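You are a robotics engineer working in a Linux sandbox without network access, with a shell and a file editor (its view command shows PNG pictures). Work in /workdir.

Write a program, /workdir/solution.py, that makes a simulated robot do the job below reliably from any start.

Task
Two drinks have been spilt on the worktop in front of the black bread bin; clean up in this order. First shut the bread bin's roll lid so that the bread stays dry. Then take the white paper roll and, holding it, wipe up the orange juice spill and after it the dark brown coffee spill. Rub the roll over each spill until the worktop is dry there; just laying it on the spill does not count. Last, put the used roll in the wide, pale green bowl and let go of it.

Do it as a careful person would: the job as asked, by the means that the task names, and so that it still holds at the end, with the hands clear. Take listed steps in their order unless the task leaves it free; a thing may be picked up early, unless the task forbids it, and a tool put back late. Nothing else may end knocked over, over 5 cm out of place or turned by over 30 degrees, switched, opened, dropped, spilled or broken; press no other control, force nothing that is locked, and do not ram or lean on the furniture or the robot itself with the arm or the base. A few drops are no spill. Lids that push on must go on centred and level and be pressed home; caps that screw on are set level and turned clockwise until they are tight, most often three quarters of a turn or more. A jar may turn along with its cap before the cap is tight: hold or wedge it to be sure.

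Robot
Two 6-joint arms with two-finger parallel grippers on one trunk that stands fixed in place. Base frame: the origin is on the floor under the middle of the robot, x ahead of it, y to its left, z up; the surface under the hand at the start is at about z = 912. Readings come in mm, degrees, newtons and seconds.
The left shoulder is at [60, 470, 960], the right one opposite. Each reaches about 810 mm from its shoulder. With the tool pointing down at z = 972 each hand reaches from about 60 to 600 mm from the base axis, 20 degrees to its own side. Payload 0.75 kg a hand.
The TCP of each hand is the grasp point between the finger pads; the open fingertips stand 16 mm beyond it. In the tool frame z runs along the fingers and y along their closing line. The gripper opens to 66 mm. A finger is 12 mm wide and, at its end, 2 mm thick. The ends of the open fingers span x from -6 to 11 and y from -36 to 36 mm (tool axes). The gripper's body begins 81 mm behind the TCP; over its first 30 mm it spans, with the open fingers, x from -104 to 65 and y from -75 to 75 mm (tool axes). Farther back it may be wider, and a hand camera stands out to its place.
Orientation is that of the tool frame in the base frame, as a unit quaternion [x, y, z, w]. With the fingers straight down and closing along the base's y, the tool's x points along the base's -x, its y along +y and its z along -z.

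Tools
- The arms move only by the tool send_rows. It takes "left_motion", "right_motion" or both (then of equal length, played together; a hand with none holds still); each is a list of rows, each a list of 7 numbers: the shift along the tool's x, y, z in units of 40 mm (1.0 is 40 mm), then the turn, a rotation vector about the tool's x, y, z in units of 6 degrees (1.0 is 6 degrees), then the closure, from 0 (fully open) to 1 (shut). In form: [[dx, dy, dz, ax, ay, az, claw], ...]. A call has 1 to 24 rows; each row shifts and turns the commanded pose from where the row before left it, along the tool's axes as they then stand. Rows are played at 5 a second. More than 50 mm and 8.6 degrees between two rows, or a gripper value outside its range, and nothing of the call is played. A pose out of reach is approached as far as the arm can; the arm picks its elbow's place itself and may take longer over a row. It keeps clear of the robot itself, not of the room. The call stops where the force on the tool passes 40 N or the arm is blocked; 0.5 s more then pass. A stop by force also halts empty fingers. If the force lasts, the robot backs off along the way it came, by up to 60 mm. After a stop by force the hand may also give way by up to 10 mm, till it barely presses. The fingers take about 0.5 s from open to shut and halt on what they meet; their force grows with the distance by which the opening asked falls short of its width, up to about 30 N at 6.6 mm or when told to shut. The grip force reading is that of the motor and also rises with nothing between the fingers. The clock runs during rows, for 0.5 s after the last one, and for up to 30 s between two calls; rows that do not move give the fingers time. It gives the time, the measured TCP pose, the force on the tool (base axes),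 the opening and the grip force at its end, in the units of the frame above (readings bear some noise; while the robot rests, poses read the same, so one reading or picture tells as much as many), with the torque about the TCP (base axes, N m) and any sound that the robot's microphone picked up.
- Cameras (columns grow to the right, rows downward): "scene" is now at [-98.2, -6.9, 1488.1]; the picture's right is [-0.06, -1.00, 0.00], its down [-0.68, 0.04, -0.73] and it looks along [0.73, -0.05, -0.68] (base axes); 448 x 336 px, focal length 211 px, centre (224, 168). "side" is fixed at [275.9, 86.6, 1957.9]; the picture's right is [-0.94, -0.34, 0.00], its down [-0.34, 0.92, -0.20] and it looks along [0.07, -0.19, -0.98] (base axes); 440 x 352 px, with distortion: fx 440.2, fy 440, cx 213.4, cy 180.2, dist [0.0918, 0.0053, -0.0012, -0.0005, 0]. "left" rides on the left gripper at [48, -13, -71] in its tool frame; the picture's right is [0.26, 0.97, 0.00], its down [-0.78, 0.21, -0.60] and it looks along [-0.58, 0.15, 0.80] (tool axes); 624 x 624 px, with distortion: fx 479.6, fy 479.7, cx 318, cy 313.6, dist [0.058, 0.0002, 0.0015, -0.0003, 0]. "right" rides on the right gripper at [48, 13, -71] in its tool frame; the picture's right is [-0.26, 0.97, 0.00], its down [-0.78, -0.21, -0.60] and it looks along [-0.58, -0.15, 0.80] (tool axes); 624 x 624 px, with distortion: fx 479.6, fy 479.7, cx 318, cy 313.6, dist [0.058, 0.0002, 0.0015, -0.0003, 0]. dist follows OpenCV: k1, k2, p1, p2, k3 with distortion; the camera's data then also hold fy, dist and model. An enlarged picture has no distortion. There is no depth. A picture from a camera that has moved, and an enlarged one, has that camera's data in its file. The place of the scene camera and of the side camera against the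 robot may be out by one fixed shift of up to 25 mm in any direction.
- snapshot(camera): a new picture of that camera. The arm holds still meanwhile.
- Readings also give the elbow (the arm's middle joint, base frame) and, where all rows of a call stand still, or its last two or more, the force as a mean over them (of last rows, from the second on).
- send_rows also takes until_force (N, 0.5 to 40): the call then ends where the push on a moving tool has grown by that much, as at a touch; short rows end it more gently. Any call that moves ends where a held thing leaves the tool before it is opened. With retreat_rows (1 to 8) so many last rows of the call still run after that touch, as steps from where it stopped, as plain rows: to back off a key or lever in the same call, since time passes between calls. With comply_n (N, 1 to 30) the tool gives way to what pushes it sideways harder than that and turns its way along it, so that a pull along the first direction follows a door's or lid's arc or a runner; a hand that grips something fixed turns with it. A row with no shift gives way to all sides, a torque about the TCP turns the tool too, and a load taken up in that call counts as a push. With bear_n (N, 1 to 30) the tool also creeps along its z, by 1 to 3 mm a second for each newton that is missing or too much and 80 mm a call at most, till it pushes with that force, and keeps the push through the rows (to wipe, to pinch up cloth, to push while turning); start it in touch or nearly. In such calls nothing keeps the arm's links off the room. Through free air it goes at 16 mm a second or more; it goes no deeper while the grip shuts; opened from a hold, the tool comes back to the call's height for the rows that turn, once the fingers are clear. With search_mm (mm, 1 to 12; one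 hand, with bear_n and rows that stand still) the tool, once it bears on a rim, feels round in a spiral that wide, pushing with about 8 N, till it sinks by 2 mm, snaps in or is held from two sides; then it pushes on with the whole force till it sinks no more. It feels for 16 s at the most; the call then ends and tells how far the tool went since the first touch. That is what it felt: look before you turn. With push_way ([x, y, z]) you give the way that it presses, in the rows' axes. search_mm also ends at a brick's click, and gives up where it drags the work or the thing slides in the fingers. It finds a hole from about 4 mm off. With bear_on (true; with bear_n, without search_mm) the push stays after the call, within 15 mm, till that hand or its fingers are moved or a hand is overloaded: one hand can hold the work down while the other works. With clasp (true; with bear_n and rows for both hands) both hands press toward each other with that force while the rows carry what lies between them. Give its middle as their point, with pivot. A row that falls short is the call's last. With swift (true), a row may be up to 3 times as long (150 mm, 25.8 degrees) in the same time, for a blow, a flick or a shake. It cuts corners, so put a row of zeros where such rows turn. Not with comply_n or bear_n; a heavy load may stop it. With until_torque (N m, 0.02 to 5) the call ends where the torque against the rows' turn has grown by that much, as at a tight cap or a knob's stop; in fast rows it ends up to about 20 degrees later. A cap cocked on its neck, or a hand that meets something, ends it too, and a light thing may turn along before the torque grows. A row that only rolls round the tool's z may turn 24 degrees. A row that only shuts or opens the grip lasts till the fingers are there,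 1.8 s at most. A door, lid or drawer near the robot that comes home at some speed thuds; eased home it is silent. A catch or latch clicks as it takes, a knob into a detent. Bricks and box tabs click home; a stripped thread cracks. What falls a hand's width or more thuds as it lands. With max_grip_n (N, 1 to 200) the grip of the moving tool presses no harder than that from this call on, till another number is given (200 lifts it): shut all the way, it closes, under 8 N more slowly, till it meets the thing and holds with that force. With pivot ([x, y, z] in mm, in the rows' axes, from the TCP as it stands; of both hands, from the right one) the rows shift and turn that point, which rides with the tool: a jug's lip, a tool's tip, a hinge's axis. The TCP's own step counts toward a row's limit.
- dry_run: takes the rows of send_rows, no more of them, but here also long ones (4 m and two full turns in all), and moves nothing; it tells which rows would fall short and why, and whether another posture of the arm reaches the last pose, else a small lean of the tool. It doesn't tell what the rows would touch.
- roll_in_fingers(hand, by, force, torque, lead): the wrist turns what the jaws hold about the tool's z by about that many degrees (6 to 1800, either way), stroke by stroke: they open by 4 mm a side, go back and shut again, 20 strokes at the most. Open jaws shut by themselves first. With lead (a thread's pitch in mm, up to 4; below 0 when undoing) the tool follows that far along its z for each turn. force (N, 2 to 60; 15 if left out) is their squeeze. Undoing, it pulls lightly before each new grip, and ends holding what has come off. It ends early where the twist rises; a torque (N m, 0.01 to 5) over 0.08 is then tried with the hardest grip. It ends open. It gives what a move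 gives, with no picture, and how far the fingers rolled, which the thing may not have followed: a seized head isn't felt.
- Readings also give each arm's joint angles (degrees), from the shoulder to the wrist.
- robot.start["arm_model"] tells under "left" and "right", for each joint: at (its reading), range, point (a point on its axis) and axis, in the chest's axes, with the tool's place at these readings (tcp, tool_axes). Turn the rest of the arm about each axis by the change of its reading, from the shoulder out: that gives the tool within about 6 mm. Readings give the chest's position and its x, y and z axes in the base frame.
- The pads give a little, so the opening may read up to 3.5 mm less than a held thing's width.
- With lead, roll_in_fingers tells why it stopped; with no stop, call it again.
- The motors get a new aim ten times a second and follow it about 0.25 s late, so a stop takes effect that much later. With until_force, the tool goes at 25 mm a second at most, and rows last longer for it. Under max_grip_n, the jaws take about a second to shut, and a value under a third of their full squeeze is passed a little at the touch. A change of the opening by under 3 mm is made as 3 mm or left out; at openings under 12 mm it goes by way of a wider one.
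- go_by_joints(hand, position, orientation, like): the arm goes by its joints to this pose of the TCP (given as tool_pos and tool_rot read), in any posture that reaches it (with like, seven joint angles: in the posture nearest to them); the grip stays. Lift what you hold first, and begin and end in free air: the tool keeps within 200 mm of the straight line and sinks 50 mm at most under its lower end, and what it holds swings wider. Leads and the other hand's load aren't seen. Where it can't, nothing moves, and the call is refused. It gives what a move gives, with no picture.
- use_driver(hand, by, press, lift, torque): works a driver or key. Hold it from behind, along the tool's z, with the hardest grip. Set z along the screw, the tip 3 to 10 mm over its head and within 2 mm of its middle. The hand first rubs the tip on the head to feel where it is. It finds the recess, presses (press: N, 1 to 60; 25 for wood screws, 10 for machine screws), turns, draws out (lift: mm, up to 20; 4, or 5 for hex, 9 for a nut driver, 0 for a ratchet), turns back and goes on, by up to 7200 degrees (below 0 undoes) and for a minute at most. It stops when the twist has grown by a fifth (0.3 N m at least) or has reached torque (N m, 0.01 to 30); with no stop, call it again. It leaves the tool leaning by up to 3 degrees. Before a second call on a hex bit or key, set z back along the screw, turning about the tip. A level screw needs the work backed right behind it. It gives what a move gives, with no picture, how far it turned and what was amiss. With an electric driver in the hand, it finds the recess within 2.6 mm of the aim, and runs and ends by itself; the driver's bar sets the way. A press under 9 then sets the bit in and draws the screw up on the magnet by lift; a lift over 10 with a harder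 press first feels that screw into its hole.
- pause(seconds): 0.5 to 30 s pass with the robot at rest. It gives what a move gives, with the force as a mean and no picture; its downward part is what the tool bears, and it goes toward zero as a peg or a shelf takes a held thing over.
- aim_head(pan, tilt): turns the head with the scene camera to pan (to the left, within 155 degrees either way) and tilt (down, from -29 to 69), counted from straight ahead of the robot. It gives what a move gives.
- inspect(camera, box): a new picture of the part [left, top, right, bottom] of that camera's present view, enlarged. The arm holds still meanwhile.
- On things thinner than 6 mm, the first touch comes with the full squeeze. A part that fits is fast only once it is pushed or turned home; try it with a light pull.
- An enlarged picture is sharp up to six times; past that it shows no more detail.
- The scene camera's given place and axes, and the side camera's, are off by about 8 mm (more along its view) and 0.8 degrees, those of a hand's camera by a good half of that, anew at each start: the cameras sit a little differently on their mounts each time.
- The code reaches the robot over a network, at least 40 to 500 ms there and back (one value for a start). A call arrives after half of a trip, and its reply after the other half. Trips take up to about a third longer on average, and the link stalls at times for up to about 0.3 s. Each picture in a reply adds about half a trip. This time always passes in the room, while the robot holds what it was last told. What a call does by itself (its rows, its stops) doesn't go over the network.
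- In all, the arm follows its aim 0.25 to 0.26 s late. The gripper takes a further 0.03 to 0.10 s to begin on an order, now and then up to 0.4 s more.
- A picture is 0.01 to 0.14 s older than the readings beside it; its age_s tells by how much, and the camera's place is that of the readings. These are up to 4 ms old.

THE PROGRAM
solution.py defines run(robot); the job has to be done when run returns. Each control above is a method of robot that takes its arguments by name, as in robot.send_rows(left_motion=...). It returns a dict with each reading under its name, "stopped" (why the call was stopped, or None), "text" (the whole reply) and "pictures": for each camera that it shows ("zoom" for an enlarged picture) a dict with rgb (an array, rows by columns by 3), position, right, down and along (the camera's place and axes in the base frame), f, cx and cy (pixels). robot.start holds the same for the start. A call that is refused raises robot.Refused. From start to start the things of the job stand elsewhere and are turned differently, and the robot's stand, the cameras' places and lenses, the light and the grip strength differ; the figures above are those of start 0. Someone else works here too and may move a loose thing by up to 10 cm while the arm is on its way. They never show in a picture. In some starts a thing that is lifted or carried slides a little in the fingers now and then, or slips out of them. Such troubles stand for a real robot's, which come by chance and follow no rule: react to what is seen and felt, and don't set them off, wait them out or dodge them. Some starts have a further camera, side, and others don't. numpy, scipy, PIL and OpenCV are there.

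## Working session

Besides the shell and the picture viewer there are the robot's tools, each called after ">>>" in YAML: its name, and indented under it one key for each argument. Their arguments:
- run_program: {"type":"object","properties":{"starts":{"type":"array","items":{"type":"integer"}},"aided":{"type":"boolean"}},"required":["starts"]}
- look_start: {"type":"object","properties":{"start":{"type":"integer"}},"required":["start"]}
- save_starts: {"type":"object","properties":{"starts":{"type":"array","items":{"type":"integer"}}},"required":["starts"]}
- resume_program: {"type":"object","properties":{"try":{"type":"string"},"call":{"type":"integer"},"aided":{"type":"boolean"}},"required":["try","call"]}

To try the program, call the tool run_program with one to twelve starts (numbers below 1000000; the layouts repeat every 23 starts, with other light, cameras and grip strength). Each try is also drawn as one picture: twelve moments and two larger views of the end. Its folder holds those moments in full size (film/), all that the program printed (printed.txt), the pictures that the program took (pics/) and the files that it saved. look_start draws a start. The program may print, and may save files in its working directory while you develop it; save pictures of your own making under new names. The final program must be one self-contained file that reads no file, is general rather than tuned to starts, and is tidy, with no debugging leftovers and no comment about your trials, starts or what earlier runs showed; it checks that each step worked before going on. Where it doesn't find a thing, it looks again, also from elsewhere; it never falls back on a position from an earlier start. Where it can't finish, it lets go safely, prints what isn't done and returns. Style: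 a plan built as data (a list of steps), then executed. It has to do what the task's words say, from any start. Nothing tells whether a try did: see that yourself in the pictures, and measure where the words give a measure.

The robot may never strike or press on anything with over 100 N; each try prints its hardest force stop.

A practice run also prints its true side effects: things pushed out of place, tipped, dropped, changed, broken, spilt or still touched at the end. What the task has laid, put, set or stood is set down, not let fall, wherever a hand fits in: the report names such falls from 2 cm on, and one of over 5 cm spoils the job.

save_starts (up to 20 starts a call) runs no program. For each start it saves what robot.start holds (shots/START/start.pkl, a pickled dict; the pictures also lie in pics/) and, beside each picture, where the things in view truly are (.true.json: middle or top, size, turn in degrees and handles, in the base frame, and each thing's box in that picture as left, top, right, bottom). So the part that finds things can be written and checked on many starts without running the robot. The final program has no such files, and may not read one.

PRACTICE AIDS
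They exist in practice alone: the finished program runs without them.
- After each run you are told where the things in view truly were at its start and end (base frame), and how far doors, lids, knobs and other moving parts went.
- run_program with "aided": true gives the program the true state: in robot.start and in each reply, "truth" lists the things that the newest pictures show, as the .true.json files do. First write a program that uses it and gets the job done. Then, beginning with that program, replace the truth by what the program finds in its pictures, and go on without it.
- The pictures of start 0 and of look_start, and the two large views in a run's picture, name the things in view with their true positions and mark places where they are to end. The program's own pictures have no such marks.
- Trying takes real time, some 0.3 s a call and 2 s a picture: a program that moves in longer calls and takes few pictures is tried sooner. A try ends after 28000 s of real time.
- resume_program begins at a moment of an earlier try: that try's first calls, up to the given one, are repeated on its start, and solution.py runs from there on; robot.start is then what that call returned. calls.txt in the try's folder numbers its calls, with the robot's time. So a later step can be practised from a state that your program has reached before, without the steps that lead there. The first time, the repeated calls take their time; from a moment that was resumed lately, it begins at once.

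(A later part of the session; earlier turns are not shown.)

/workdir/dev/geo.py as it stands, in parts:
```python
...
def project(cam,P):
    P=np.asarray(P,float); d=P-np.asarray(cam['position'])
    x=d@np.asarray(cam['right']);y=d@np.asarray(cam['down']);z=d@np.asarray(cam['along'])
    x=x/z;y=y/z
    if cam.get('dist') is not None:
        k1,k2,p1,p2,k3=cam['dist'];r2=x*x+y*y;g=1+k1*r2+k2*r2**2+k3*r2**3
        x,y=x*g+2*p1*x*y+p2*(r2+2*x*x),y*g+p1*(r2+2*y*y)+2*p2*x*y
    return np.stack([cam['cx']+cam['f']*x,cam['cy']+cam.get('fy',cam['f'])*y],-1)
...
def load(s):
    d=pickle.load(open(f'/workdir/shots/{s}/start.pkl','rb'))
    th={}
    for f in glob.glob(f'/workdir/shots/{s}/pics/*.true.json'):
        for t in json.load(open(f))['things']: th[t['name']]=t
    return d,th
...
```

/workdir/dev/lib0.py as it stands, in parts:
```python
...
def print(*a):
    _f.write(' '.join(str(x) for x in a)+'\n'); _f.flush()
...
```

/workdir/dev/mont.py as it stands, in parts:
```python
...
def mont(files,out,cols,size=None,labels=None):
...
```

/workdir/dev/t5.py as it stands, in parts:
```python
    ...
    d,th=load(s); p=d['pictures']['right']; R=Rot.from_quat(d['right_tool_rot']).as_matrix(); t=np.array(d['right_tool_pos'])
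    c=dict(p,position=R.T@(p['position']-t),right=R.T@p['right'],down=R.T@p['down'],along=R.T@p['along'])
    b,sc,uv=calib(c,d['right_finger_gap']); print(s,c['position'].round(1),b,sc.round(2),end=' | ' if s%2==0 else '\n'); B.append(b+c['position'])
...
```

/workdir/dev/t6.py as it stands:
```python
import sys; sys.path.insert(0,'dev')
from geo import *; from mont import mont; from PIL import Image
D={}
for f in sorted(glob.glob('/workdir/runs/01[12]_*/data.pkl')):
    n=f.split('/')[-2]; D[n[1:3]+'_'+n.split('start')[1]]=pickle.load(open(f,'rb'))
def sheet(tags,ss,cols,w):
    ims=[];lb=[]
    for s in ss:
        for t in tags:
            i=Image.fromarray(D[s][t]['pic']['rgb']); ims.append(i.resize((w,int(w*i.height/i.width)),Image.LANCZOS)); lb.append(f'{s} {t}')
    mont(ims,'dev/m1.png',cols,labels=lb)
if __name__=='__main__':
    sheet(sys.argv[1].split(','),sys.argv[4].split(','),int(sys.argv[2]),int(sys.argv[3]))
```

View /workdir/dev/m1.png

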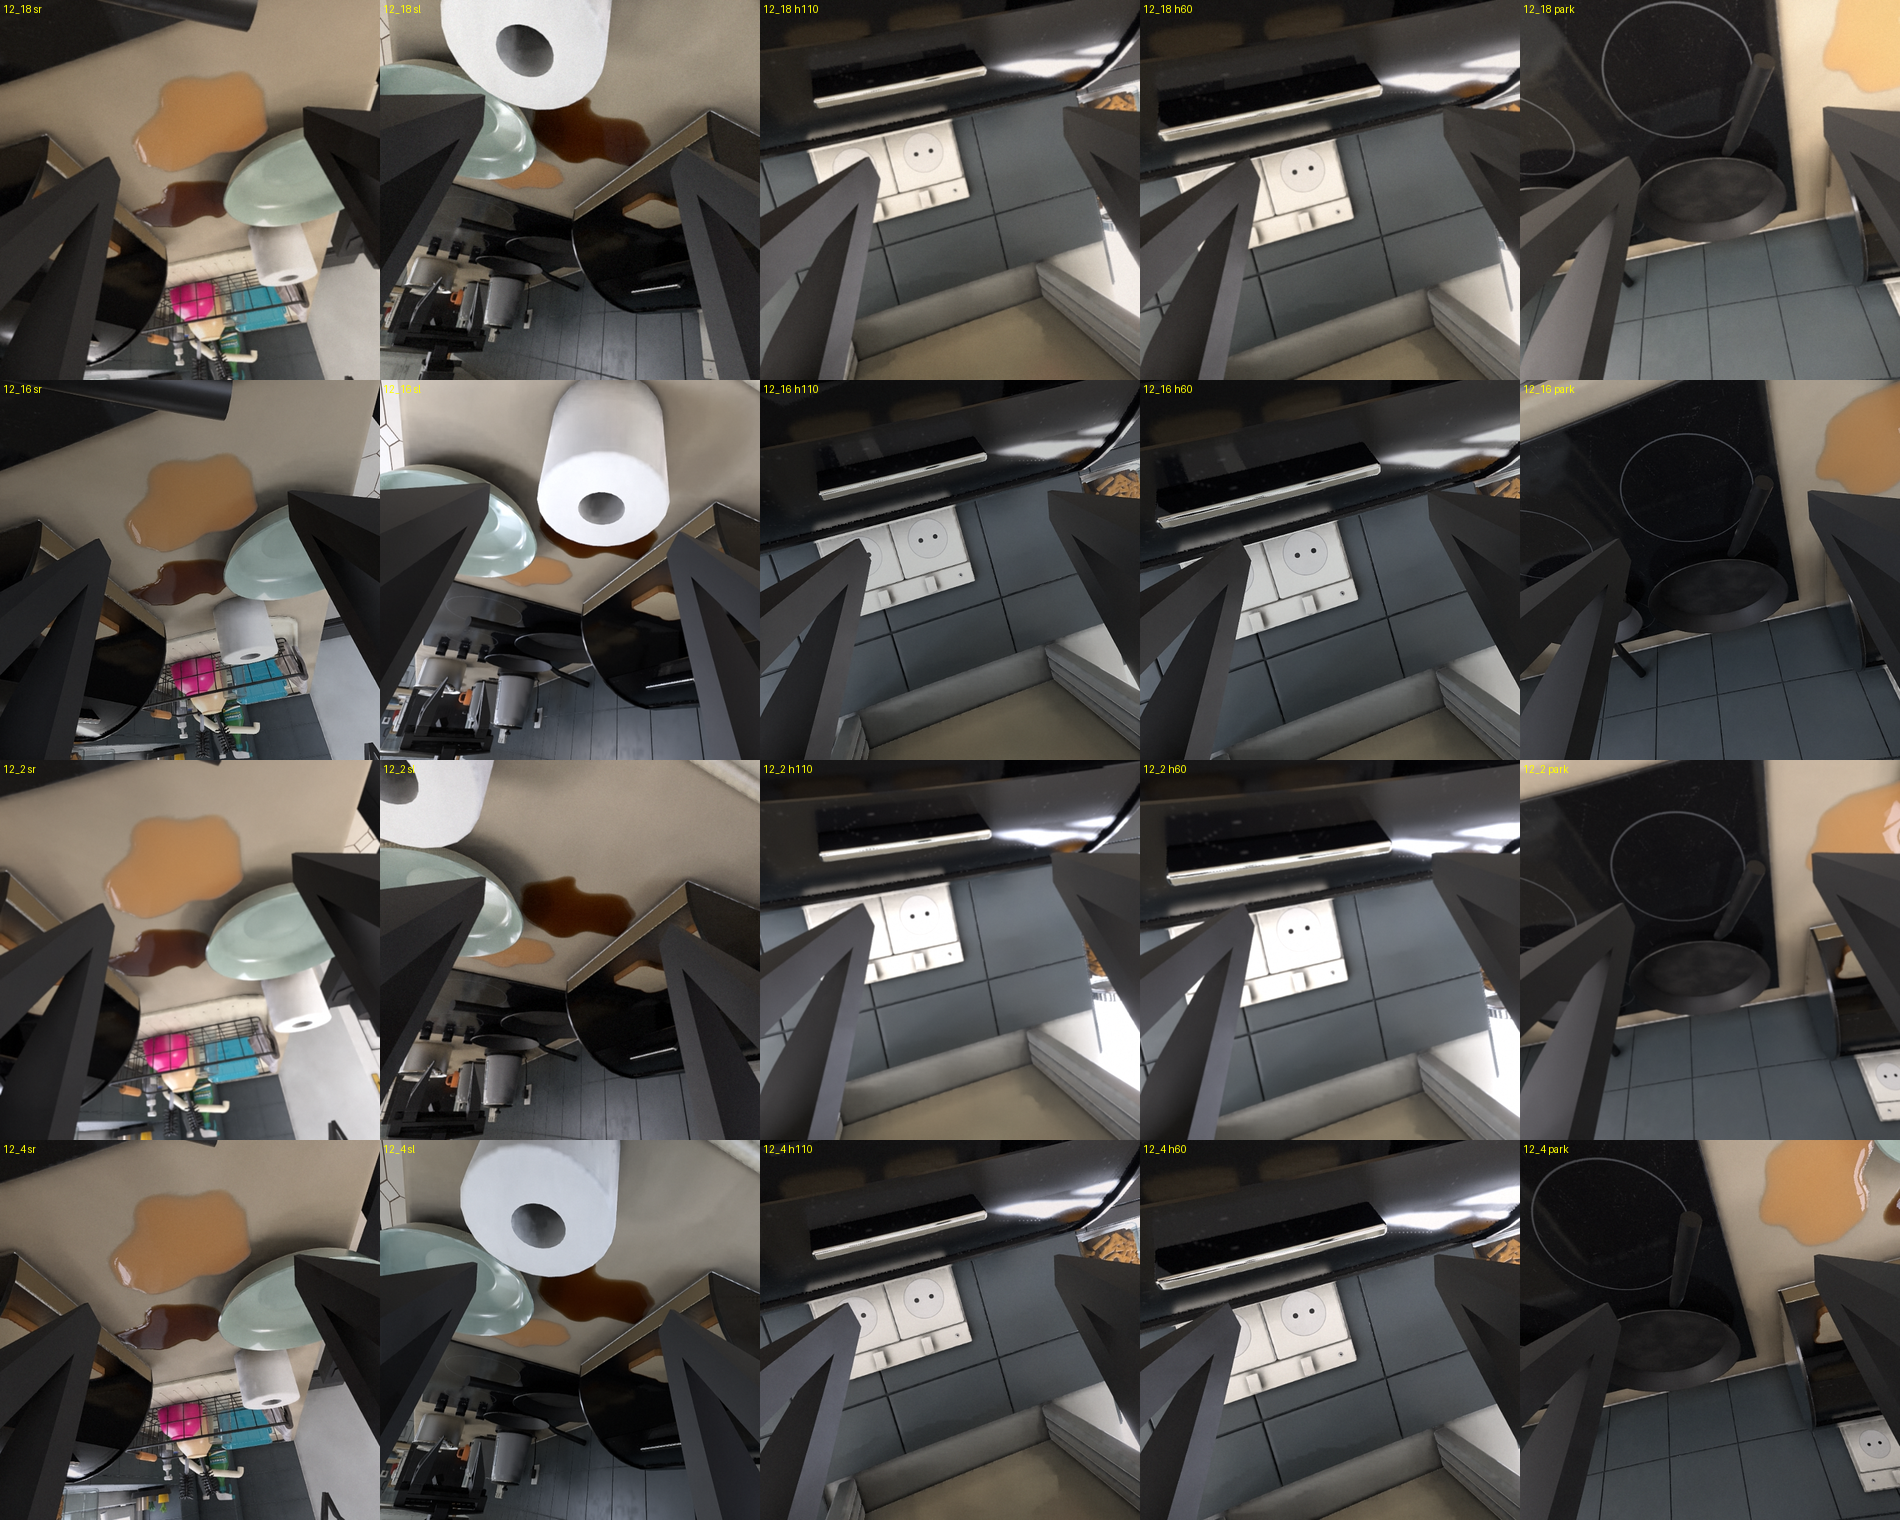

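```bash
cd /workdir; cat > dev/t7.py <<'E'
import sys; sys.path.insert(0,'dev')
from t6 import *
np.set_printoptions(precision=2,suppress=True,linewidth=200)
def col(c,P):
    u,v=project(c,P).astype(int); return np.median(c['rgb'][max(v-2,0):v+3,max(u-2,0):u+3].reshape(-1,3),0)
def f(x): 
    l=np.log(x+8); return np.array([l[0]-l[2],l[1]-(l[0]+l[2])/2,l.mean()])
for s in range(0,32):
    d,th=load(s); c=d['pictures']['scene']; b=np.array(th['pasta bowl']['centre']); r=np.array(th['toilet roll']['centre']); pv=np.array(th['bread bin roll']['pivot']); o=pv-[765,-175,942]
    w=col(c,o+[330,-320,912])
    print(s,w,f(w)[:2],'bowl',f(col(c,[b[0],b[1],919]))-f(w),'roll',f(col(c,r+[-52,0,10]))-f(w),'juice',f(col(c,o+[490,-320,912]))-f(w),'cof',f(col(c,o+[550,-115,912]))-f(w),'board',f(col(c,o+[500,170,914]))-f(w))
E
python3 dev/t7.py
```

```text
0 [168. 155. 142.] [0.16 0.  ] bowl [-0.24  0.06  0.05] roll [-0.14 -0.02  0.14] juice [ 0.49  0.04 -0.25] cof [ 0.82 -0.07 -1.26] board [-0.15 -0.01  0.44]
1 [169. 160. 141.] [0.17 0.03] bowl [-0.23  0.05  0.07] roll [-0.18 -0.03  0.28] juice [ 0.54  0.04 -0.2 ] cof [ 0.63 -0.14 -1.18] board [-0.15 -0.01  0.38]
2 [192. 170. 146.] [0.26 0.01] bowl [-0.25  0.05  0.07] roll [-0.16 -0.02  0.2 ] juice [ 0.51  0.03 -0.26] cof [ 0.64 -0.09 -1.14] board [-0.22  0.01  0.39]
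3 [164. 149. 134.] [0.19 0.  ] bowl [-0.25  0.07  0.04] roll [-0.17 -0.01  0.38] juice [ 0.41  0.03 -0.26] cof [ 0.54 -0.11 -1.2 ] board [-0.18 -0.    0.48]
4 [160. 150. 130.] [0.2  0.04] bowl [-0.26  0.04  0.1 ] roll [-0.15 -0.03  0.31] juice [ 0.49  0.02 -0.19] cof [ 0.72 -0.11 -1.2 ] board [-0.18 -0.03  0.5 ]
5 [178. 158. 134.] [0.27 0.02] bowl [-0.24  0.06  0.04] roll [-0.17 -0.03  0.29] juice [ 0.43  0.02 -0.29] cof [ 0.65 -0.11 -1.23] board [-0.16 -0.01  0.36]
6 [167. 153. 136.] [0.19 0.01] bowl [-0.23  0.05  0.05] roll [-0.17 -0.02  0.18] juice [ 0.5   0.03 -0.34] cof [ 0.72 -0.14 -1.25] board [-0.13 -0.02  0.39]
7 [140. 128. 111.] [0.22 0.02] bowl [-0.28  0.04  0.07] roll [-0.17 -0.02  0.31] juice [ 0.48  0.03 -0.3 ] cof [ 0.77 -0.07 -1.2 ] board [-0.17 -0.02  0.4 ]
8 [139. 145. 139.] [0.   0.04] bowl [-0.25  0.04  0.03] roll [-0.2  -0.03  0.39] juice [ 0.24  0.01 -0.27] cof [ 0.63 -0.15 -1.29] board [-0.14 -0.02  0.43]
9 [200. 186. 164.] [0.19 0.03] bowl [-0.25  0.05  0.03] roll [-0.17 -0.02  0.28] juice [ 0.46  0.04 -0.29] cof [ 0.59 -0.14 -1.19] board [-0.19 -0.03  0.32]
10 [136. 131. 120.] [0.12 0.02] bowl [-0.25  0.05  0.04] roll [-0.18 -0.02  0.44] juice [ 0.06  0.   -0.22] cof [ 0.61 -0.11 -1.25] board [-0.15 -0.01  0.5 ]
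11 [152. 140. 128.] [0.16 0.  ] bowl [-0.23  0.05  0.15] roll [-0.16 -0.03  0.18] juice [ 0.47  0.01 -0.19] cof [ 0.71 -0.08 -1.03] board [-0.1  -0.01  0.49]
12 [156. 152. 141.] [0.1  0.02] bowl [-0.22  0.05  0.06] roll [-0.15 -0.02  0.27] juice [ 0.56  0.03 -0.27] cof [ 0.74 -0.11 -1.17] board [-0.09  0.    0.38]
13 [153. 140. 122.] [0.21 0.02] bowl [-0.24  0.03  0.12] roll [-0.14 -0.04  0.21] juice [ 0.52  0.02 -0.22] cof [ 0.7  -0.08 -1.05] board [-0.15 -0.02  0.51]
14 [196. 179. 161.] [0.19 0.01] bowl [-0.23  0.05  0.04] roll [-0.19 -0.01  0.35] juice [ 0.25  0.02 -0.23] cof [ 0.58 -0.11 -1.17] board [-0.19 -0.01  0.35]
15 [176. 162. 148.] [0.17 0.  ] bowl [-0.23  0.05  0.06] roll [-0.15 -0.03  0.34] juice [ 0.47  0.03 -0.24] cof [ 0.68 -0.1  -1.22] board [-0.16 -0.01  0.43]
16 [164. 153. 143.] [ 0.13 -0.  ] bowl [-0.24  0.05 -0.  ] roll [-0.15 -0.02  0.14] juice [ 0.58  0.04 -0.36] cof [ 0.84 -0.06 -1.28] board [-0.1  -0.01  0.4 ]
17 [177. 161. 148.] [ 0.17 -0.01] bowl [-0.24  0.06  0.04] roll [-0.16 -0.01  0.36] juice [ 0.38  0.02 -0.26] cof [ 0.51 -0.12 -1.22] board [-0.12 -0.    0.35]
18 [169. 154. 128.] [0.26 0.04] bowl [-0.24  0.04  0.05] roll [-0.19 -0.02  0.4 ] juice [ 0.08 -0.01 -0.2 ] cof [ 0.62 -0.13 -1.21] board [-0.2  -0.02  0.48]
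19 [168. 152. 136.] [0.2  0.01] bowl [-0.23  0.05  0.02] roll [-0.16 -0.02  0.35] juice [ 0.43  0.02 -0.25] cof [ 0.55 -0.15 -1.19] board [-0.12 -0.01  0.39]
20 [155. 153. 142.] [0.08 0.03] bowl [-0.2   0.04  0.09] roll [-0.09 -0.03  0.3 ] juice [ 0.54  0.03 -0.19] cof [ 0.69 -0.13 -1.12] board [-0.11 -0.03  0.45]
21 [179. 159. 136.] [0.26 0.02] bowl [-0.25  0.05  0.03] roll [-0.19 -0.02  0.4 ] juice [ 0.4   0.03 -0.27] cof [ 0.56 -0.15 -1.21] board [-0.19 -0.02  0.43]
22 [157. 143. 124.] [0.22 0.02] bowl [-0.25  0.05  0.05] roll [-0.18 -0.03  0.37] juice [ 0.33  0.01 -0.29] cof [ 0.63 -0.13 -1.24] board [-0.17 -0.02  0.47]
23 [159. 148. 138.] [ 0.13 -0.  ] bowl [-0.23  0.06  0.06] roll [-0.15 -0.01  0.22] juice [ 0.51  0.05 -0.22] cof [ 0.76 -0.07 -1.13] board [-0.11  0.01  0.36]
24 [158. 146. 132.] [0.17 0.01] bowl [-0.26  0.05  0.06] roll [-0.17 -0.02  0.36] juice [ 0.47  0.02 -0.27] cof [ 0.63 -0.16 -1.24] board [-0.19 -0.02  0.48]
25 [184. 166. 143.] [0.24 0.02] bowl [-0.24  0.05  0.01] roll [-0.19 -0.04  0.32] juice [ 0.5   0.03 -0.34] cof [ 0.59 -0.14 -1.22] board [-0.14 -0.01  0.33]
26 [137. 121. 104.] [0.26 0.01] bowl [-0.24  0.06  0.07] roll [-0.15 -0.02  0.31] juice [ 0.53  0.03 -0.27] cof [ 0.74 -0.08 -1.2 ] board [-0.12 -0.01  0.45]
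27 [168. 168. 161.] [0.04 0.02] bowl [-0.23  0.06  0.03] roll [-0.15 -0.02  0.27] juice [ 0.53  0.05 -0.3 ] cof [ 0.67 -0.13 -1.26] board [-0.09 -0.    0.36]
28 [184. 175. 155.] [0.16 0.03] bowl [-0.22  0.05  0.07] roll [-0.16 -0.03  0.32] juice [ 0.52  0.04 -0.27] cof [ 0.72 -0.12 -1.22] board [-0.12 -0.02  0.37]
29 [177. 162. 144.] [0.2  0.01] bowl [-0.25  0.05  0.06] roll [-0.19 -0.02  0.35] juice [ 0.33  0.03 -0.26] cof [ 0.67 -0.15 -1.27] board [-0.19 -0.01  0.37]
30 [149. 147. 136.] [0.09 0.03] bowl [-0.23  0.06  0.06] roll [-0.18 -0.02  0.41] juice [ 0.33  0.01 -0.24] cof [ 0.59 -0.15 -1.23] board [-0.12 -0.01  0.44]
31 [158. 145. 129.] [0.19 0.01] bowl [-0.22  0.05  0.04] roll [-0.16 -0.03  0.26] juice [ 0.5   0.02 -0.26] cof [ 0.66 -0.12 -1.19] board [-0.13 -0.01  0.4 ]
```

```bash
cd /workdir; cat > dev/p1_head.py <<'E'
"""Shut the bread bin, wipe up the juice and then the coffee with the paper roll, and put
the roll in the bowl.

The head camera maps the worktop and checks each step. The hand cameras guide the fingers
to the lid's handle and into the roll's core, and look under the bowl's rim. Lengths are
in mm and angles in degrees.
"""
import cv2
import numpy as np
from scipy import ndimage, signal
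from scipy.spatial.transform import Rotation

# The things.
WORKTOP = 912.0
ROLL_RADIUS, CORE_RADIUS, ROLL_HEIGHT = 52.0, 18.5, 100.0
BOWL_RADIUS, RIM_HEIGHT, FLOOR_HEIGHT = 104.0, 47.0, 9.0
BIN_WIDTH, STRIP_WIDTH, STRIP_HEIGHT = 350.0, 338.0, 33.0
AXLE_DEPTH, AXLE_HEIGHT, LID_RADIUS = 157.0, 30.0, 152.0
HANDLE_RADIUS, HANDLE_LENGTH, HANDLE_SHUT = 168.0, 100.0, 10.0

# The map of the worktop: one point for each cell.
CELL = 2.0
CORNER = np.array([200.0, -560.0])
CELLS = CORNER + CELL * np.moveaxis(np.indices((310, 450)), 0, -1)
UP = np.array([0.0, 0.0, 1.0])


class Trouble(Exception):
    """A step did not work out this time."""


# ---------------------------------------------------------------- geometry

def length(vectors):
    return np.linalg.norm(vectors, axis=-1)


def unit(vectors):
    return vectors / np.maximum(length(vectors), 1e-9)[..., None]


def heading(angle):
    """Level unit vectors, turned to the left from straight ahead."""
    return np.stack([np.cos(np.radians(angle)), np.sin(np.radians(angle))], -1)


def bearing(vector):
    return np.degrees(np.arctan2(vector[..., 1], vector[..., 0]))


def at_height(places, z):
    places = np.asarray(places, float)[..., :2]
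    return np.concatenate([places, np.full(places.shape[:-1] + (1,), z)], -1)


def lattice(spans, step):
    """All offsets on a regular grid within the given spans."""
    ticks = [step * np.arange(-int(span / step), int(span / step) + 1) for span in spans]
    return np.stack(np.meshgrid(*ticks), -1).reshape(-1, len(spans)).astype(float)


def distance_to(mask):
    if not mask.any():
        return np.full(mask.shape, np.inf)
    return ndimage.distance_transform_edt(~mask) * CELL


def ring_mean(values, inner, outer):
    """The mean of a map over a ring round each cell."""
    n = int(outer / CELL)
    radius = CELL * np.hypot(*np.ogrid[-n:n + 1, -n:n + 1])
    kernel = (radius >= inner) & (radius <= outer)
    return signal.fftconvolve(values, kernel / kernel.sum(), mode="same")


def patches(mask, least_area):
    """The connected parts of a map that are large enough, the largest first."""
    labels, _ = ndimage.label(mask)
    areas = np.bincount(labels.ravel())[1:] * CELL ** 2
    return [labels == i + 1 for i in np.argsort(-areas) if areas[i] >= least_area]


# ---------------------------------------------------------------- pictures

class View:
    """A picture with its camera. Colours are kept as logarithms of red, green and blue."""

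    def __init__(self, picture, shift=0.0):
        self.eye = np.array(picture["position"], float) + shift
        self.axes = np.array([picture[k] for k in ("right", "down", "along")], float)
        self.focal = np.array([picture["f"], picture.get("fy", picture["f"])], float)
        self.centre = np.array([picture["cx"], picture["cy"]], float)
        self.dist = np.array(picture.get("dist", np.zeros(5)), float)
        smooth = cv2.GaussianBlur(picture["rgb"].astype(np.float32), (0, 0), 0.8)
        self.colours = np.log(smooth + 8)
        self.size = np.array(smooth.shape[1::-1])

    def project(self, points):
        x, y, z = np.moveaxis((points - self.eye) @ self.axes.T, -1, 0)
        z = np.maximum(z, 1.0)
        x, y = np.clip(x / z, -3, 3), np.clip(y / z, -3, 3)
        k1, k2, p1, p2, k3 = self.dist
        r2 = x * x + y * y
        gain = 1 + r2 * (k1 + r2 * (k2 + r2 * k3))
        u = x * gain + 2 * p1 * x * y + p2 * (r2 + 2 * x * x)
        v = y * gain + 2 * p2 * x * y + p1 * (r2 + 2 * y * y)
        return np.stack([u, v], -1) * self.focal + self.centre

    def at_pixels(self, pixels):
        """The colours at these pixels; NaN outside the picture."""
        flat = (pixels - 0.5).astype(np.float32).reshape(-1, pixels.shape[-2], 2)
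        parts = [cv2.remap(self.colours, flat[i:i + 30000], None, cv2.INTER_LINEAR,
                           borderValue=(np.nan,) * 3) for i in range(0, len(flat), 30000)]
        return np.concatenate(parts).reshape(pixels.shape[:-1] + (3,))

    def at(self, points):
        return self.at_pixels(self.project(points))

    def level(self, z):
        """The picture spread out on the map, as if all that it shows lay at this height."""
        return self.at(at_height(CELLS, z))


def light(colours):
    return colours.mean(-1)


def warmth(colours):
    return colours[..., 0] - colours[..., 2]


def green(colours):
    return colours[..., 1] - colours[..., 0]


def fit_outline(view, points, outward, contrast, stages):
    """Shifts an outline in space until it lies on edges of the picture.

    outward points across the outline. contrast(inside, outside) rates each point from its two
    colours. Each stage is (spans, step, half the edge's width in pixels). Gives the shift and
    its mean rating.
    """
    best, rating = np.zeros(3), 0.0
    for spans, step, width in stages:
        across = view.project(points + best + 0.5 * outward) - view.project(points + best)
        shifts = best + lattice(spans, step)
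        pixels = view.project(points + shifts[:, None])
        across = width * unit(across)
        rated = contrast(view.at_pixels(pixels - across), view.at_pixels(pixels + across))
        ratings = np.nan_to_num(rated).mean(-1)
        best, rating = shifts[ratings.argmax()], ratings.max()
    return best, rating
E
cat > dev/p2_see.py <<'E'


# ---------------------------------------------------------------- finding things

def spot_bowl(view):
    """Roughly where the map shows a pale green disc of the bowl's size."""
    colours = np.nan_to_num(view.level(WORKTOP + RIM_HEIGHT))
    pale = (green(colours) < 0.35) & (light(colours) > np.percentile(light(colours), 95) - 0.9)
    tint = np.where(pale, np.maximum(green(colours), -0.12), -0.12)
    rating = ring_mean(tint + 0.12, 0, BOWL_RADIUS - 8) - ring_mean(tint + 0.12, BOWL_RADIUS + 8, BOWL_RADIUS + 35)
    if rating.max() < 0.08:
        raise Trouble("the bowl is not in sight")
    return CELLS.reshape(-1, 2)[rating.argmax()]


def fit_bowl(view, guess, height_span=0.0):
    """The middle of the bowl's rim. Its height tells how far the camera's is out."""
    outward = at_height(heading(np.arange(0, 360, 4)), 0)
    middle = at_height(guess, WORKTOP + RIM_HEIGHT)
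    sight = unit(middle - view.eye)

    def contrast(inside, outside):
        return np.tanh(green(inside - outside) / 0.1)

    fits = []
    for rise in lattice([height_span], 2.0)[:, 0]:
        start = middle + sight * rise / sight[2]
        shift, rating = fit_outline(view, start + BOWL_RADIUS * outward, outward, contrast,
                                    [((24, 24, 0), 3, 4), ((3, 3, 0), 0.5, 2)])
        fits.append((rating, start + shift))
    rating, middle = max(fits, key=lambda fit: fit[0])
    if rating < 0.3:
        raise Trouble("the bowl's rim is not clear")
    return middle, rating
E
cat > dev/t8.py <<'E'
import sys,time; sys.path.insert(0,'dev')
from t6 import *
exec(open('dev/p1_head.py').read()+open('dev/p2_see.py').read())
np.set_printoptions(precision=1,suppress=True,linewidth=200)
def T(d,name): return [t for t in d['truth'] if t['name']==name][0]
if __name__=='__main__':
  for s in range(32):
    d,th=load(s); v=View(d['pictures']['scene'])
    try: print(s,spot_bowl(v)-th['pasta bowl']['centre'][:2],end='; ')
    except Trouble as e: print(s,e)
  print()
  ims=[]
  for k,d in D.items():
    t=time.time(); g=spot_bowl(View(d['wide']['pic'])); v=View(d['over']['pic']); b,r=fit_bowl(v,g,36); tb=T(d['over'],'pasta bowl')
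    print(k,g-tb['centre'][:2],b-(tb['centre'][:2]+[959]),round(r,2),tb['yaw'],round(time.time()-t,2), fit_bowl(View(d['spill']['pic']),g,36)[0]-b if 'spill' in d else '')
    im=d['over']['pic']['rgb'].copy()
    for u in v.project(b+104*at_height(heading(np.arange(0,360,10)),0)): im[int(u[1]),int(u[0])]=(255,0,0)
    ims.append(Image.fromarray(im[120:310,170:400]).resize((460,380),Image.NEAREST))
  mont(ims,'dev/m1.png',4)
E
python3 dev/t8.py
```

```text
0 [ 18. -10.]; 1 [  8. -12.]; 2 [  5. -24.]; 3 [ 6. 18.]; 4 [14. -4.]; 5 [ 4. -4.]; 6 [24.  6.]; 7 [ 10. -14.]; 8 [-10.   8.]; 9 [18.  3.]; 10 [-4. 26.]; 11 [ 24. -24.]; 12 [  2. -20.]; 13 [ 16. -22.]; 14 [-2. 22.]; 15 [-14.  -4.]; 16 [34. -3.]; 17 [-12.   0.]; 18 [-12.   5.]; 19 [-16.  -6.]; 20 [-14. -20.]; 21 [-4.  6.]; 22 [-22.  -3.]; 23 [  0. -22.]; 24 [10.  8.]; 25 [19.  4.]; 26 [  6. -14.]; 27 [28.  2.]; 28 [ 0. -8.]; 29 [-12.   4.]; 30 [-14.   4.]; 31 [ 10. -10.]; 
11_15 [-14.  -6.] [-14.9  -5.7   6. ] 0.91 0.0 0.12 
11_16 [32.  3.] [25.4  3.9 10. ] 0.9 -94.0 0.12 
11_18 [-12.   5.] [-5.9  2.3 -6. ] 0.91 9.0 0.13 
11_33 [-16.   0.] [-18.6   1.6   4. ] 0.9 0.0 0.13 
11_35 [-14. -14.] [-13.9 -11.1   6. ] 0.91 0.0 0.13 
11_4 [14. -6.] [ 9.8 -3.2  6. ] 0.91 0.0 0.13 
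11_7 [ 12. -12.] [ 1.4 -6.4 14. ] 0.91 0.0 0.12 
11_8 [-10.   4.] [-15.5   5.1   6. ] 0.89 0.0 0.12 
12_16 [32.  3.] [25.4  3.9 10. ] 0.9 -94.0 0.12 [-1.5  0.6  2. ]
12_18 [-12.   5.] [-5.9  2.3 -6. ] 0.92 9.0 0.13 [-1.2  0.6  2. ]
12_2 [  5. -24.] [ -5.  -19.6  14. ] 0.9 83.0 0.12 [ 1.4 -0.6 -2. ]
12_4 [14. -6.] [ 9.8 -3.2  6. ] 0.91 0.0 0.13 [0. 0. 0.]
```

View /workdir/dev/m1.png

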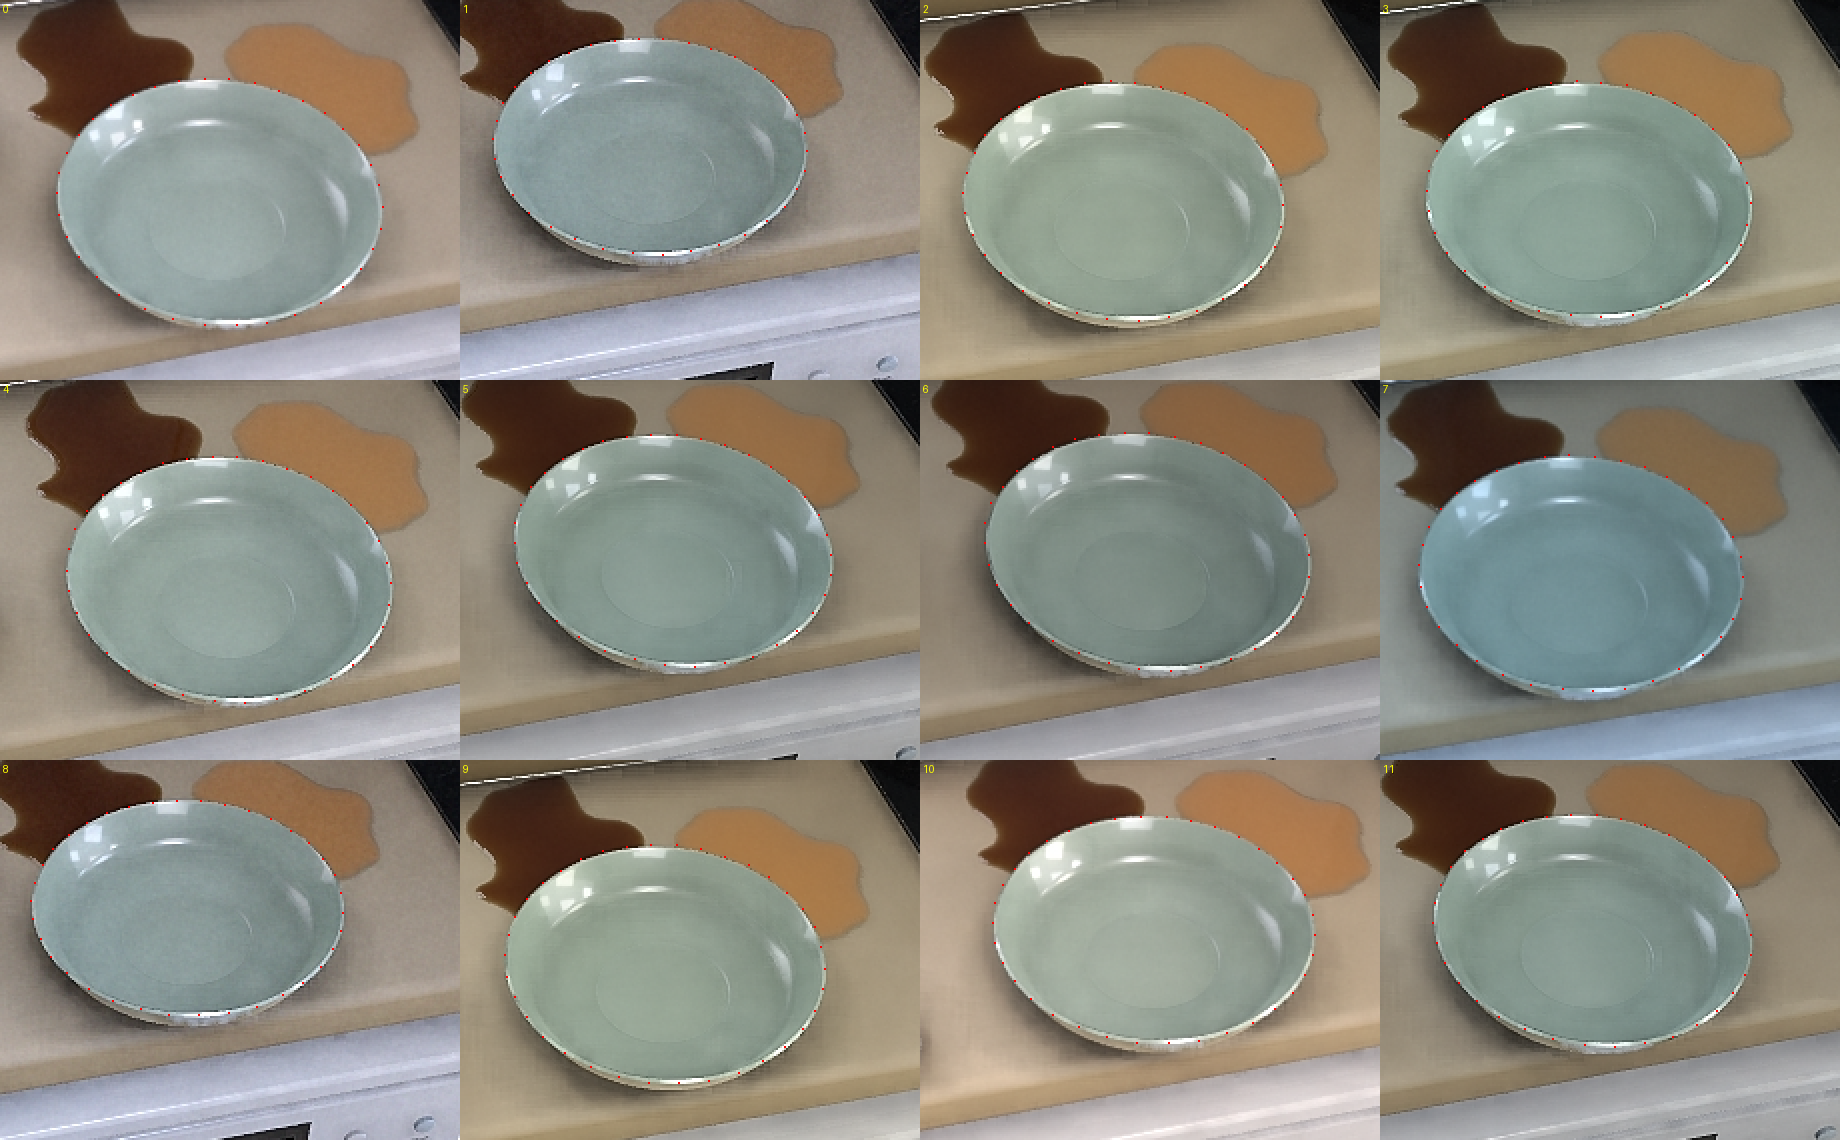

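```bash
cd /workdir; cat > dev/p2_see.py <<'E'


# ---------------------------------------------------------------- finding things

def spot_bowl(view):
    """Roughly where the map shows a pale green disc of the bowl's size."""
    colours = np.nan_to_num(view.level(WORKTOP + RIM_HEIGHT))
    pale = (green(colours) < 0.35) & (light(colours) > np.percentile(light(colours), 95) - 0.9)
    tint = pale * np.maximum(green(colours) + 0.12, 0)
    rating = ring_mean(tint, 0, BOWL_RADIUS - 8) - ring_mean(tint, BOWL_RADIUS + 8, BOWL_RADIUS + 35)
    if rating.max() < 0.08:
        raise Trouble("the bowl is not in sight")
    return CELLS.reshape(-1, 2)[rating.argmax()]


def fit_bowl(view, guess, height_span=0.0):
    """The middle of the bowl's rim, sought also this far above and below its known height."""
    outward = at_height(heading(np.arange(0, 360, 3)), 0)
    middle = at_height(guess, WORKTOP + RIM_HEIGHT)
    sight = middle - view.eye
    fits = []
    for rise in lattice([height_span], 2)[:, 0]:
        start = middle + sight * rise / sight[2]
        shift, rating = fit_outline(view, start + BOWL_RADIUS * outward, outward,
                                    lambda inside, outside: np.tanh(green(inside - outside) / 0.15),
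                                    [((24, 24, 0), 3, 4), ((3, 3, 0), 0.5, 1.5)])
        fits.append((rating, start + shift))
    rating, middle = max(fits, key=lambda fit: fit[0])
    if rating < 0.3:
        raise Trouble("the bowl's rim is not clear")
    return middle


def worktop_colour(view, bowl):
    """The commonest colour behind and beside the bowl."""
    off = CELLS - bowl
    colours = view.level(WORKTOP)[(abs(length(off) - 220) < 100) & (off[..., 0] > 0)]
    colours = colours[np.isfinite(light(colours))]
    if len(colours) < 500:
        raise Trouble("the worktop is not in sight")
    colours = colours[light(colours) > np.percentile(light(colours), 80) - 0.6]
    choices = np.arange(-0.3, 0.6, 0.01)
    alike = abs(warmth(colours) - choices[:, None]) < 0.05
    return np.median(colours[alike[alike.sum(1).argmax()]], axis=0)


def spot_roll(view, worktop, base=WORKTOP):
    """Roughly where the map shows the top of the upright roll: a white ring with a dark core."""
    colours = np.nan_to_num(view.level(base + ROLL_HEIGHT) - worktop, nan=-1.0)
    shade = np.clip(light(colours), -0.3, 0.6)
    white = (warmth(colours) < -0.04) & (green(colours) < 0.14) & (shade > 0)
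    ring = ring_mean(shade, CORE_RADIUS + 5, ROLL_RADIUS - 6)
    share = ring_mean(white, CORE_RADIUS + 5, ROLL_RADIUS - 6)
    rating = np.minimum(ring - ring_mean(shade, 0, CORE_RADIUS - 4), 0.4) * share ** 3
    if rating.max() < 0.12:
        raise Trouble("the roll is not seen standing upright")
    return CELLS.reshape(-1, 2)[rating.argmax()]


def fit_roll(view, worktop, guess, base=WORKTOP):
    """Where the upright roll stands, from its outline and its core."""
    away = bearing(guess - view.eye[:2])
    back = at_height(heading(away + np.arange(-80, 81, 8)), 0)
    sides = np.repeat(at_height(heading(away + np.array([-94, 94])), 0), 14, axis=0)
    rises = np.tile(np.linspace(8, ROLL_HEIGHT - 8, 14), 2)[:, None]
    core = at_height(heading(np.arange(0, 360, 20)), 0)
    points = at_height(guess, base) + np.vstack([
        (ROLL_RADIUS - 1) * back + (ROLL_HEIGHT - 1) * UP, -(ROLL_RADIUS - 1) * back + UP,
        ROLL_RADIUS * sides + rises * UP, CORE_RADIUS * core + ROLL_HEIGHT * UP])

    def contrast(inside, outside):
        paper = (light(inside - worktop) > -0.6) & (warmth(inside - worktop) < 0.05)
        step = np.hypot(light(inside - outside), 2 * warmth(inside - outside))
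        return paper * np.tanh(step / 0.3)

    shift, rating = fit_outline(view, points, np.vstack([back, -back, sides, -core]), contrast,
                                [((36, 36, 0), 2, 3), ((3, 3, 0), 0.5, 1.5)])
    if rating < 0.3:
        raise Trouble("the roll's outline is not clear")
    return guess + shift[:2]


def fit_core(view, guess, span):
    """The middle of the core's mouth in a hand camera's picture."""
    outward = at_height(heading(np.arange(0, 360, 10)), 0)

    def contrast(inside, outside):
        return (light(outside) > 4.3) * np.tanh(light(outside - inside) / 0.25)

    shift, rating = fit_outline(view, guess + CORE_RADIUS * outward, outward, contrast,
                                [((span, span, 22), 2, 8), ((4, 4, 4), 0.5, 2.5)])
    if rating < 0.5:
        raise Trouble("the roll's core is not where it was")
    return guess + shift


def fit_fingers(view, tcp, axes, gap):
    """How far a hand camera's given place is out, in tool axes, from the open fingers' edges."""
    points, outward = [], []
    for side, taper in ((-1, 0.17), (1, 0.135)):
        for back in np.linspace(1, 36, 24):
            points.append([-4 - taper * back, side * gap / 2, FINGERTIP - back])
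            outward.append([-1, 0, taper])
        for x in np.linspace(-3.3, 5.8, 16):
            points.append([x, side * gap / 2, FINGERTIP])
            outward.append([0, 0, 1])
    shift, rating = fit_outline(view, tcp + np.array(points) @ axes.T, np.array(outward) @ axes.T,
                                lambda inside, outside: np.tanh(abs(light(inside - outside)) / 0.35),
                                [((13, 13, 13), 1, 3), ((1.5, 1.5, 1.5), 0.25, 1.5)])
    return -shift @ axes, rating


def fit_bin_front(view, worktop, bowl):
    """A point on the top edge of the bin's tan front strip, and the way into the bin."""
    colours = np.nan_to_num(view.level(WORKTOP + STRIP_HEIGHT) - worktop)
    dark = (light(colours) < -0.85) & (warmth(colours) < 0.3)
    tan = (light(colours) > -0.85) & (warmth(colours) > 0.05)
    edge = np.roll(tan, 3, axis=0) & np.roll(dark, -3, axis=0) & (CELLS[..., 0] > bowl[0])
    points = CELLS[edge]
    best = np.zeros(len(points), bool)
    for inward in heading(np.arange(-30, 30.1, 0.5)):
        depth = points @ inward
        counts = np.convolve(np.bincount(np.maximum(depth, 0).astype(int), minlength=12), np.ones(12), "same")
        on_line = abs(depth - counts.argmax()) < 7
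        if on_line.sum() > best.sum():
            best = on_line
    if best.sum() * CELL ** 2 < 0.4 * 12 * BIN_WIDTH:
        raise Trouble("the bread bin is not in sight")
    x, y = points[best].T
    slope, intercept = np.polyfit(y, x, 1)
    middle = np.mean(np.percentile(y, [2, 98]))
    return np.array([intercept + slope * middle, middle]), unit(np.array([1.0, -slope]))


def fit_bar(view, guess, along, span):
    """Lines of sight to the two ends of the handle's bright bar, sought within span of a guess."""
    across = unit(np.cross(along, guess - view.eye))
    ticks, rows = np.arange(-110, 110, 0.5), np.arange(-span - 7, span + 7, 1.0)
    best = (0.0, None)
    for slant in np.radians(np.arange(-7, 7.1, 1)):
        chart = guess + ticks[:, None] * (along + slant * across) + rows[:, None, None] * across
        shade = np.nan_to_num(light(view.at(chart)), nan=4.0)
        bar, below, above = ndimage.maximum_filter1d(shade, 3, axis=0)[7:-7], shade[:-14], shade[14:]
        ridge = np.minimum(bar - (below + above) / 2 - 1.2, bar - np.maximum(below, above) - 0.5)
        total = np.cumsum(np.clip(ridge, -0.6, 0.4), axis=1)
        gain = total - np.minimum.accumulate(total, axis=1)
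        row, last = np.unravel_index(gain.argmax(), gain.shape)
        first = total[row, :last + 1].argmin()
        if gain[row, last] > best[0]:
            best = (gain[row, last], chart[row + 7, [first, last]])
    if best[1] is None or abs(length(best[1][1] - best[1][0]) / HANDLE_LENGTH - 1) > 0.3:
        raise Trouble("the lid's handle is not clear")
    return unit(best[1] - view.eye)
E
cat > dev/t9.py <<'E'
from t8 import *
FINGERTIP=16.
import t8; t8.FINGERTIP=16.
ims=[]
def dots(v,pic,P,col=(255,0,0),im=None):
    im=pic['rgb'].copy() if im is None else im
    for u in v.project(np.array(P)): cv2.circle(im,(int(u[0]),int(u[1])),1,col,-1)
    return im
for k,d in D.items():
    g=spot_bowl(View(d['wide']['pic'])); b=fit_bowl(View(d['over']['pic']),g,36); tb=np.array(T(d['over'],'pasta bowl')['centre'][:2]+[959])
    sh=tb-b; V=lambda tag:View(d[tag]['pic'],sh)
    w=worktop_colour(V('over'),tb[:2]); ww=worktop_colour(V('wide'),tb[:2])
    tr=np.array(T(d['over'],'toilet roll')['centre'][:2]); r0=spot_roll(V('wide'),ww); r1=fit_roll(V('over'),w,r0)
    piv=np.array(T(d['bin'],'bread bin roll')['pivot'])
    out=[k,sh,np.exp(w)-8,'roll',r0-tr,r1-tr]
    for tag in ('over','bin','shut'):
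        if tag not in d: continue
        v=V(tag); f,n=fit_bin_front(v,worktop_colour(v,tb[:2]),tb[:2]); out+=[tag,f-piv[:2],bearing(n).round(1)]
        if tag!='over':
            al=np.array([-n[1],n[0],0]); c=at_height(f+n*20,1030); e=fit_bar(v,c,al,90)
            m=unit(e.sum(0)); t=np.linspace(500,1100,1200); P=v.eye+t[:,None]*m; Q=P-piv; i=np.argmax(np.hypot(Q[:,0],Q[:,2])<168)
            out+=['ang',np.degrees(np.arctan2(Q[i,2],-Q[i,0])).round(1),'y',Q[i,1].round(1),'L',(length(e[0]-e[1])*t[i]).round(1)]
    print(*out)
E
cd dev; python3 t9.py 2>&1 | sed 's/  */ /g'
```

```text
Traceback (most recent call last):
 File "/workdir/dev/t9.py", line 1, in <module>
 from t8 import *
 File "/workdir/dev/t8.py", line 3, in <module>
 exec(open('dev/p1_head.py').read()+open('dev/p2_see.py').read())
 ~~~~^^^^^^^^^^^^^^^^^^
FileNotFoundError: [Errno 2] No such file or directory: 'dev/p1_head.py'
```

```bash
cd /workdir; python3 dev/t9.py 2>&1 | sed 's/  */ /g'
```

```text
11_15 [14.9 5.7 -6. ] [154.1 140.5 127.3] roll [-11. -3.] [-2. -1.] over [-154.9 0.4] 0.4 bin [-156.6 3. ] 0.8 ang 57.1 y 2.4 L 98.3 shut [-156.6 1. ] 0.8 ang 9.1 y 1.4 L 97.9
11_16 [-25.4 -3.9 -10. ] [138.4 127.6 116.4] roll [-4. 6.] [-2. -1.5] over [-151.5 -1. ] 0.9 bin [-152.8 0. ] 1.2 ang 58.5 y 1.5 L 98.9 shut [-152.3 0. ] 1.2 ang 9.8 y -0.2 L 97.2
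11_18 [ 8.1 -3.4 4. ] [149.4 136.4 113. ] roll [10. 4.] [ 4. -2.] over [-158.5 -1.9] -1.1 bin [-159.7 -2. ] -0.6 ang 56.5 y -2.8 L 98.0 shut [-159. -2.] -0.7 ang 8.5 y -3.3 L 96.8
11_33 [18.6 -1.6 -4. ] [142. 135.2 115.3] roll [-11. -5.] [-3. -1.] over [-157.6 5. ] 0.8 bin [-158.1 4.1] 1.0 ang 57.4 y 5.0 L 98.4 shut [-157.8 5. ] 1.0 ang 8.9 y 2.7 L 97.6
11_35 [16.5 10.5 -8. ] [147.8 136.9 120.8] roll [-9. -8.] [-1. -2.5] over [-156.7 3. ] 0.7 bin [-157.8 2.6] 1.0 ang 56.8 y 2.6 L 97.2 shut [-157.1 2.9] 1.0 ang 8.9 y 0.3 L 96.3
11_4 [-7.5 2.4 -8. ] [132.1 122.4 106.2] roll [-10. -5.] [ 0.5 -2. ] over [-154.8 2.3] -0.1 bin [-156. 2.] 0.3 ang 57.7 y 1.5 L 97.2 shut [-152.5 3. ] 0.6 ang 10.0 y 0.2 L 95.8
11_7 [ -0.4 6.4 -14. ] [124.5 113.4 98.8] roll [-8. -7.] [ 0. -2.5] over [-154.5 0. ] 0.5 bin [-156.1 0.7] 0.6 ang 57.7 y 1.1 L 97.4 shut [-155.7 1.7] 0.8 ang 9.4 y 0.0 L 95.9
11_8 [15.5 -5.6 -6. ] [122.5 126.6 121.3] roll [10. -8.] [ 5. -1.5] over [-152.8 -1.3] -1.7 bin [-154.3 -2.2] -1.4 ang 58.1 y -5.6 L 99.1 shut [-153.9 -3. ] -1.4 ang 9.4 y -4.0 L 97.6
12_16 [-23.4 -4.5 -12. ] [138. 127.2 116.2] roll [-4. -6.] [-2. -2.5] over [-152.1 -1.3] 0.9 bin [-153.7 -1. ] 1.1 ang 58.4 y 1.6 L 98.4
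12_18 [ 6.9 -2.8 6. ] [147.3 134.2 110.7] roll [ -2. -10.] [ 4.5 -1. ] over [-156.9 -3. ] -1.0 bin [-158.2 -2. ] -0.7 ang 57.1 y -2.6 L 98.4
12_2 [ 5. 19.6 -14. ] [169.1 149.4 127.8] roll [-6. 0.] [-1.5 -3. ] over [-151.7 -0.5] 1.1 bin [-153.4 -0.4] 1.4 ang 58.3 y 1.8 L 98.6
12_4 [-7.5 2.4 -8. ] [131.1 121.5 105.3] roll [ 6. -7.] [ 0.5 -2. ] over [-154.7 3. ] -0.1 bin [-156. 2.] 0.3 ang 58.1 y 1.1 L 96.7
```

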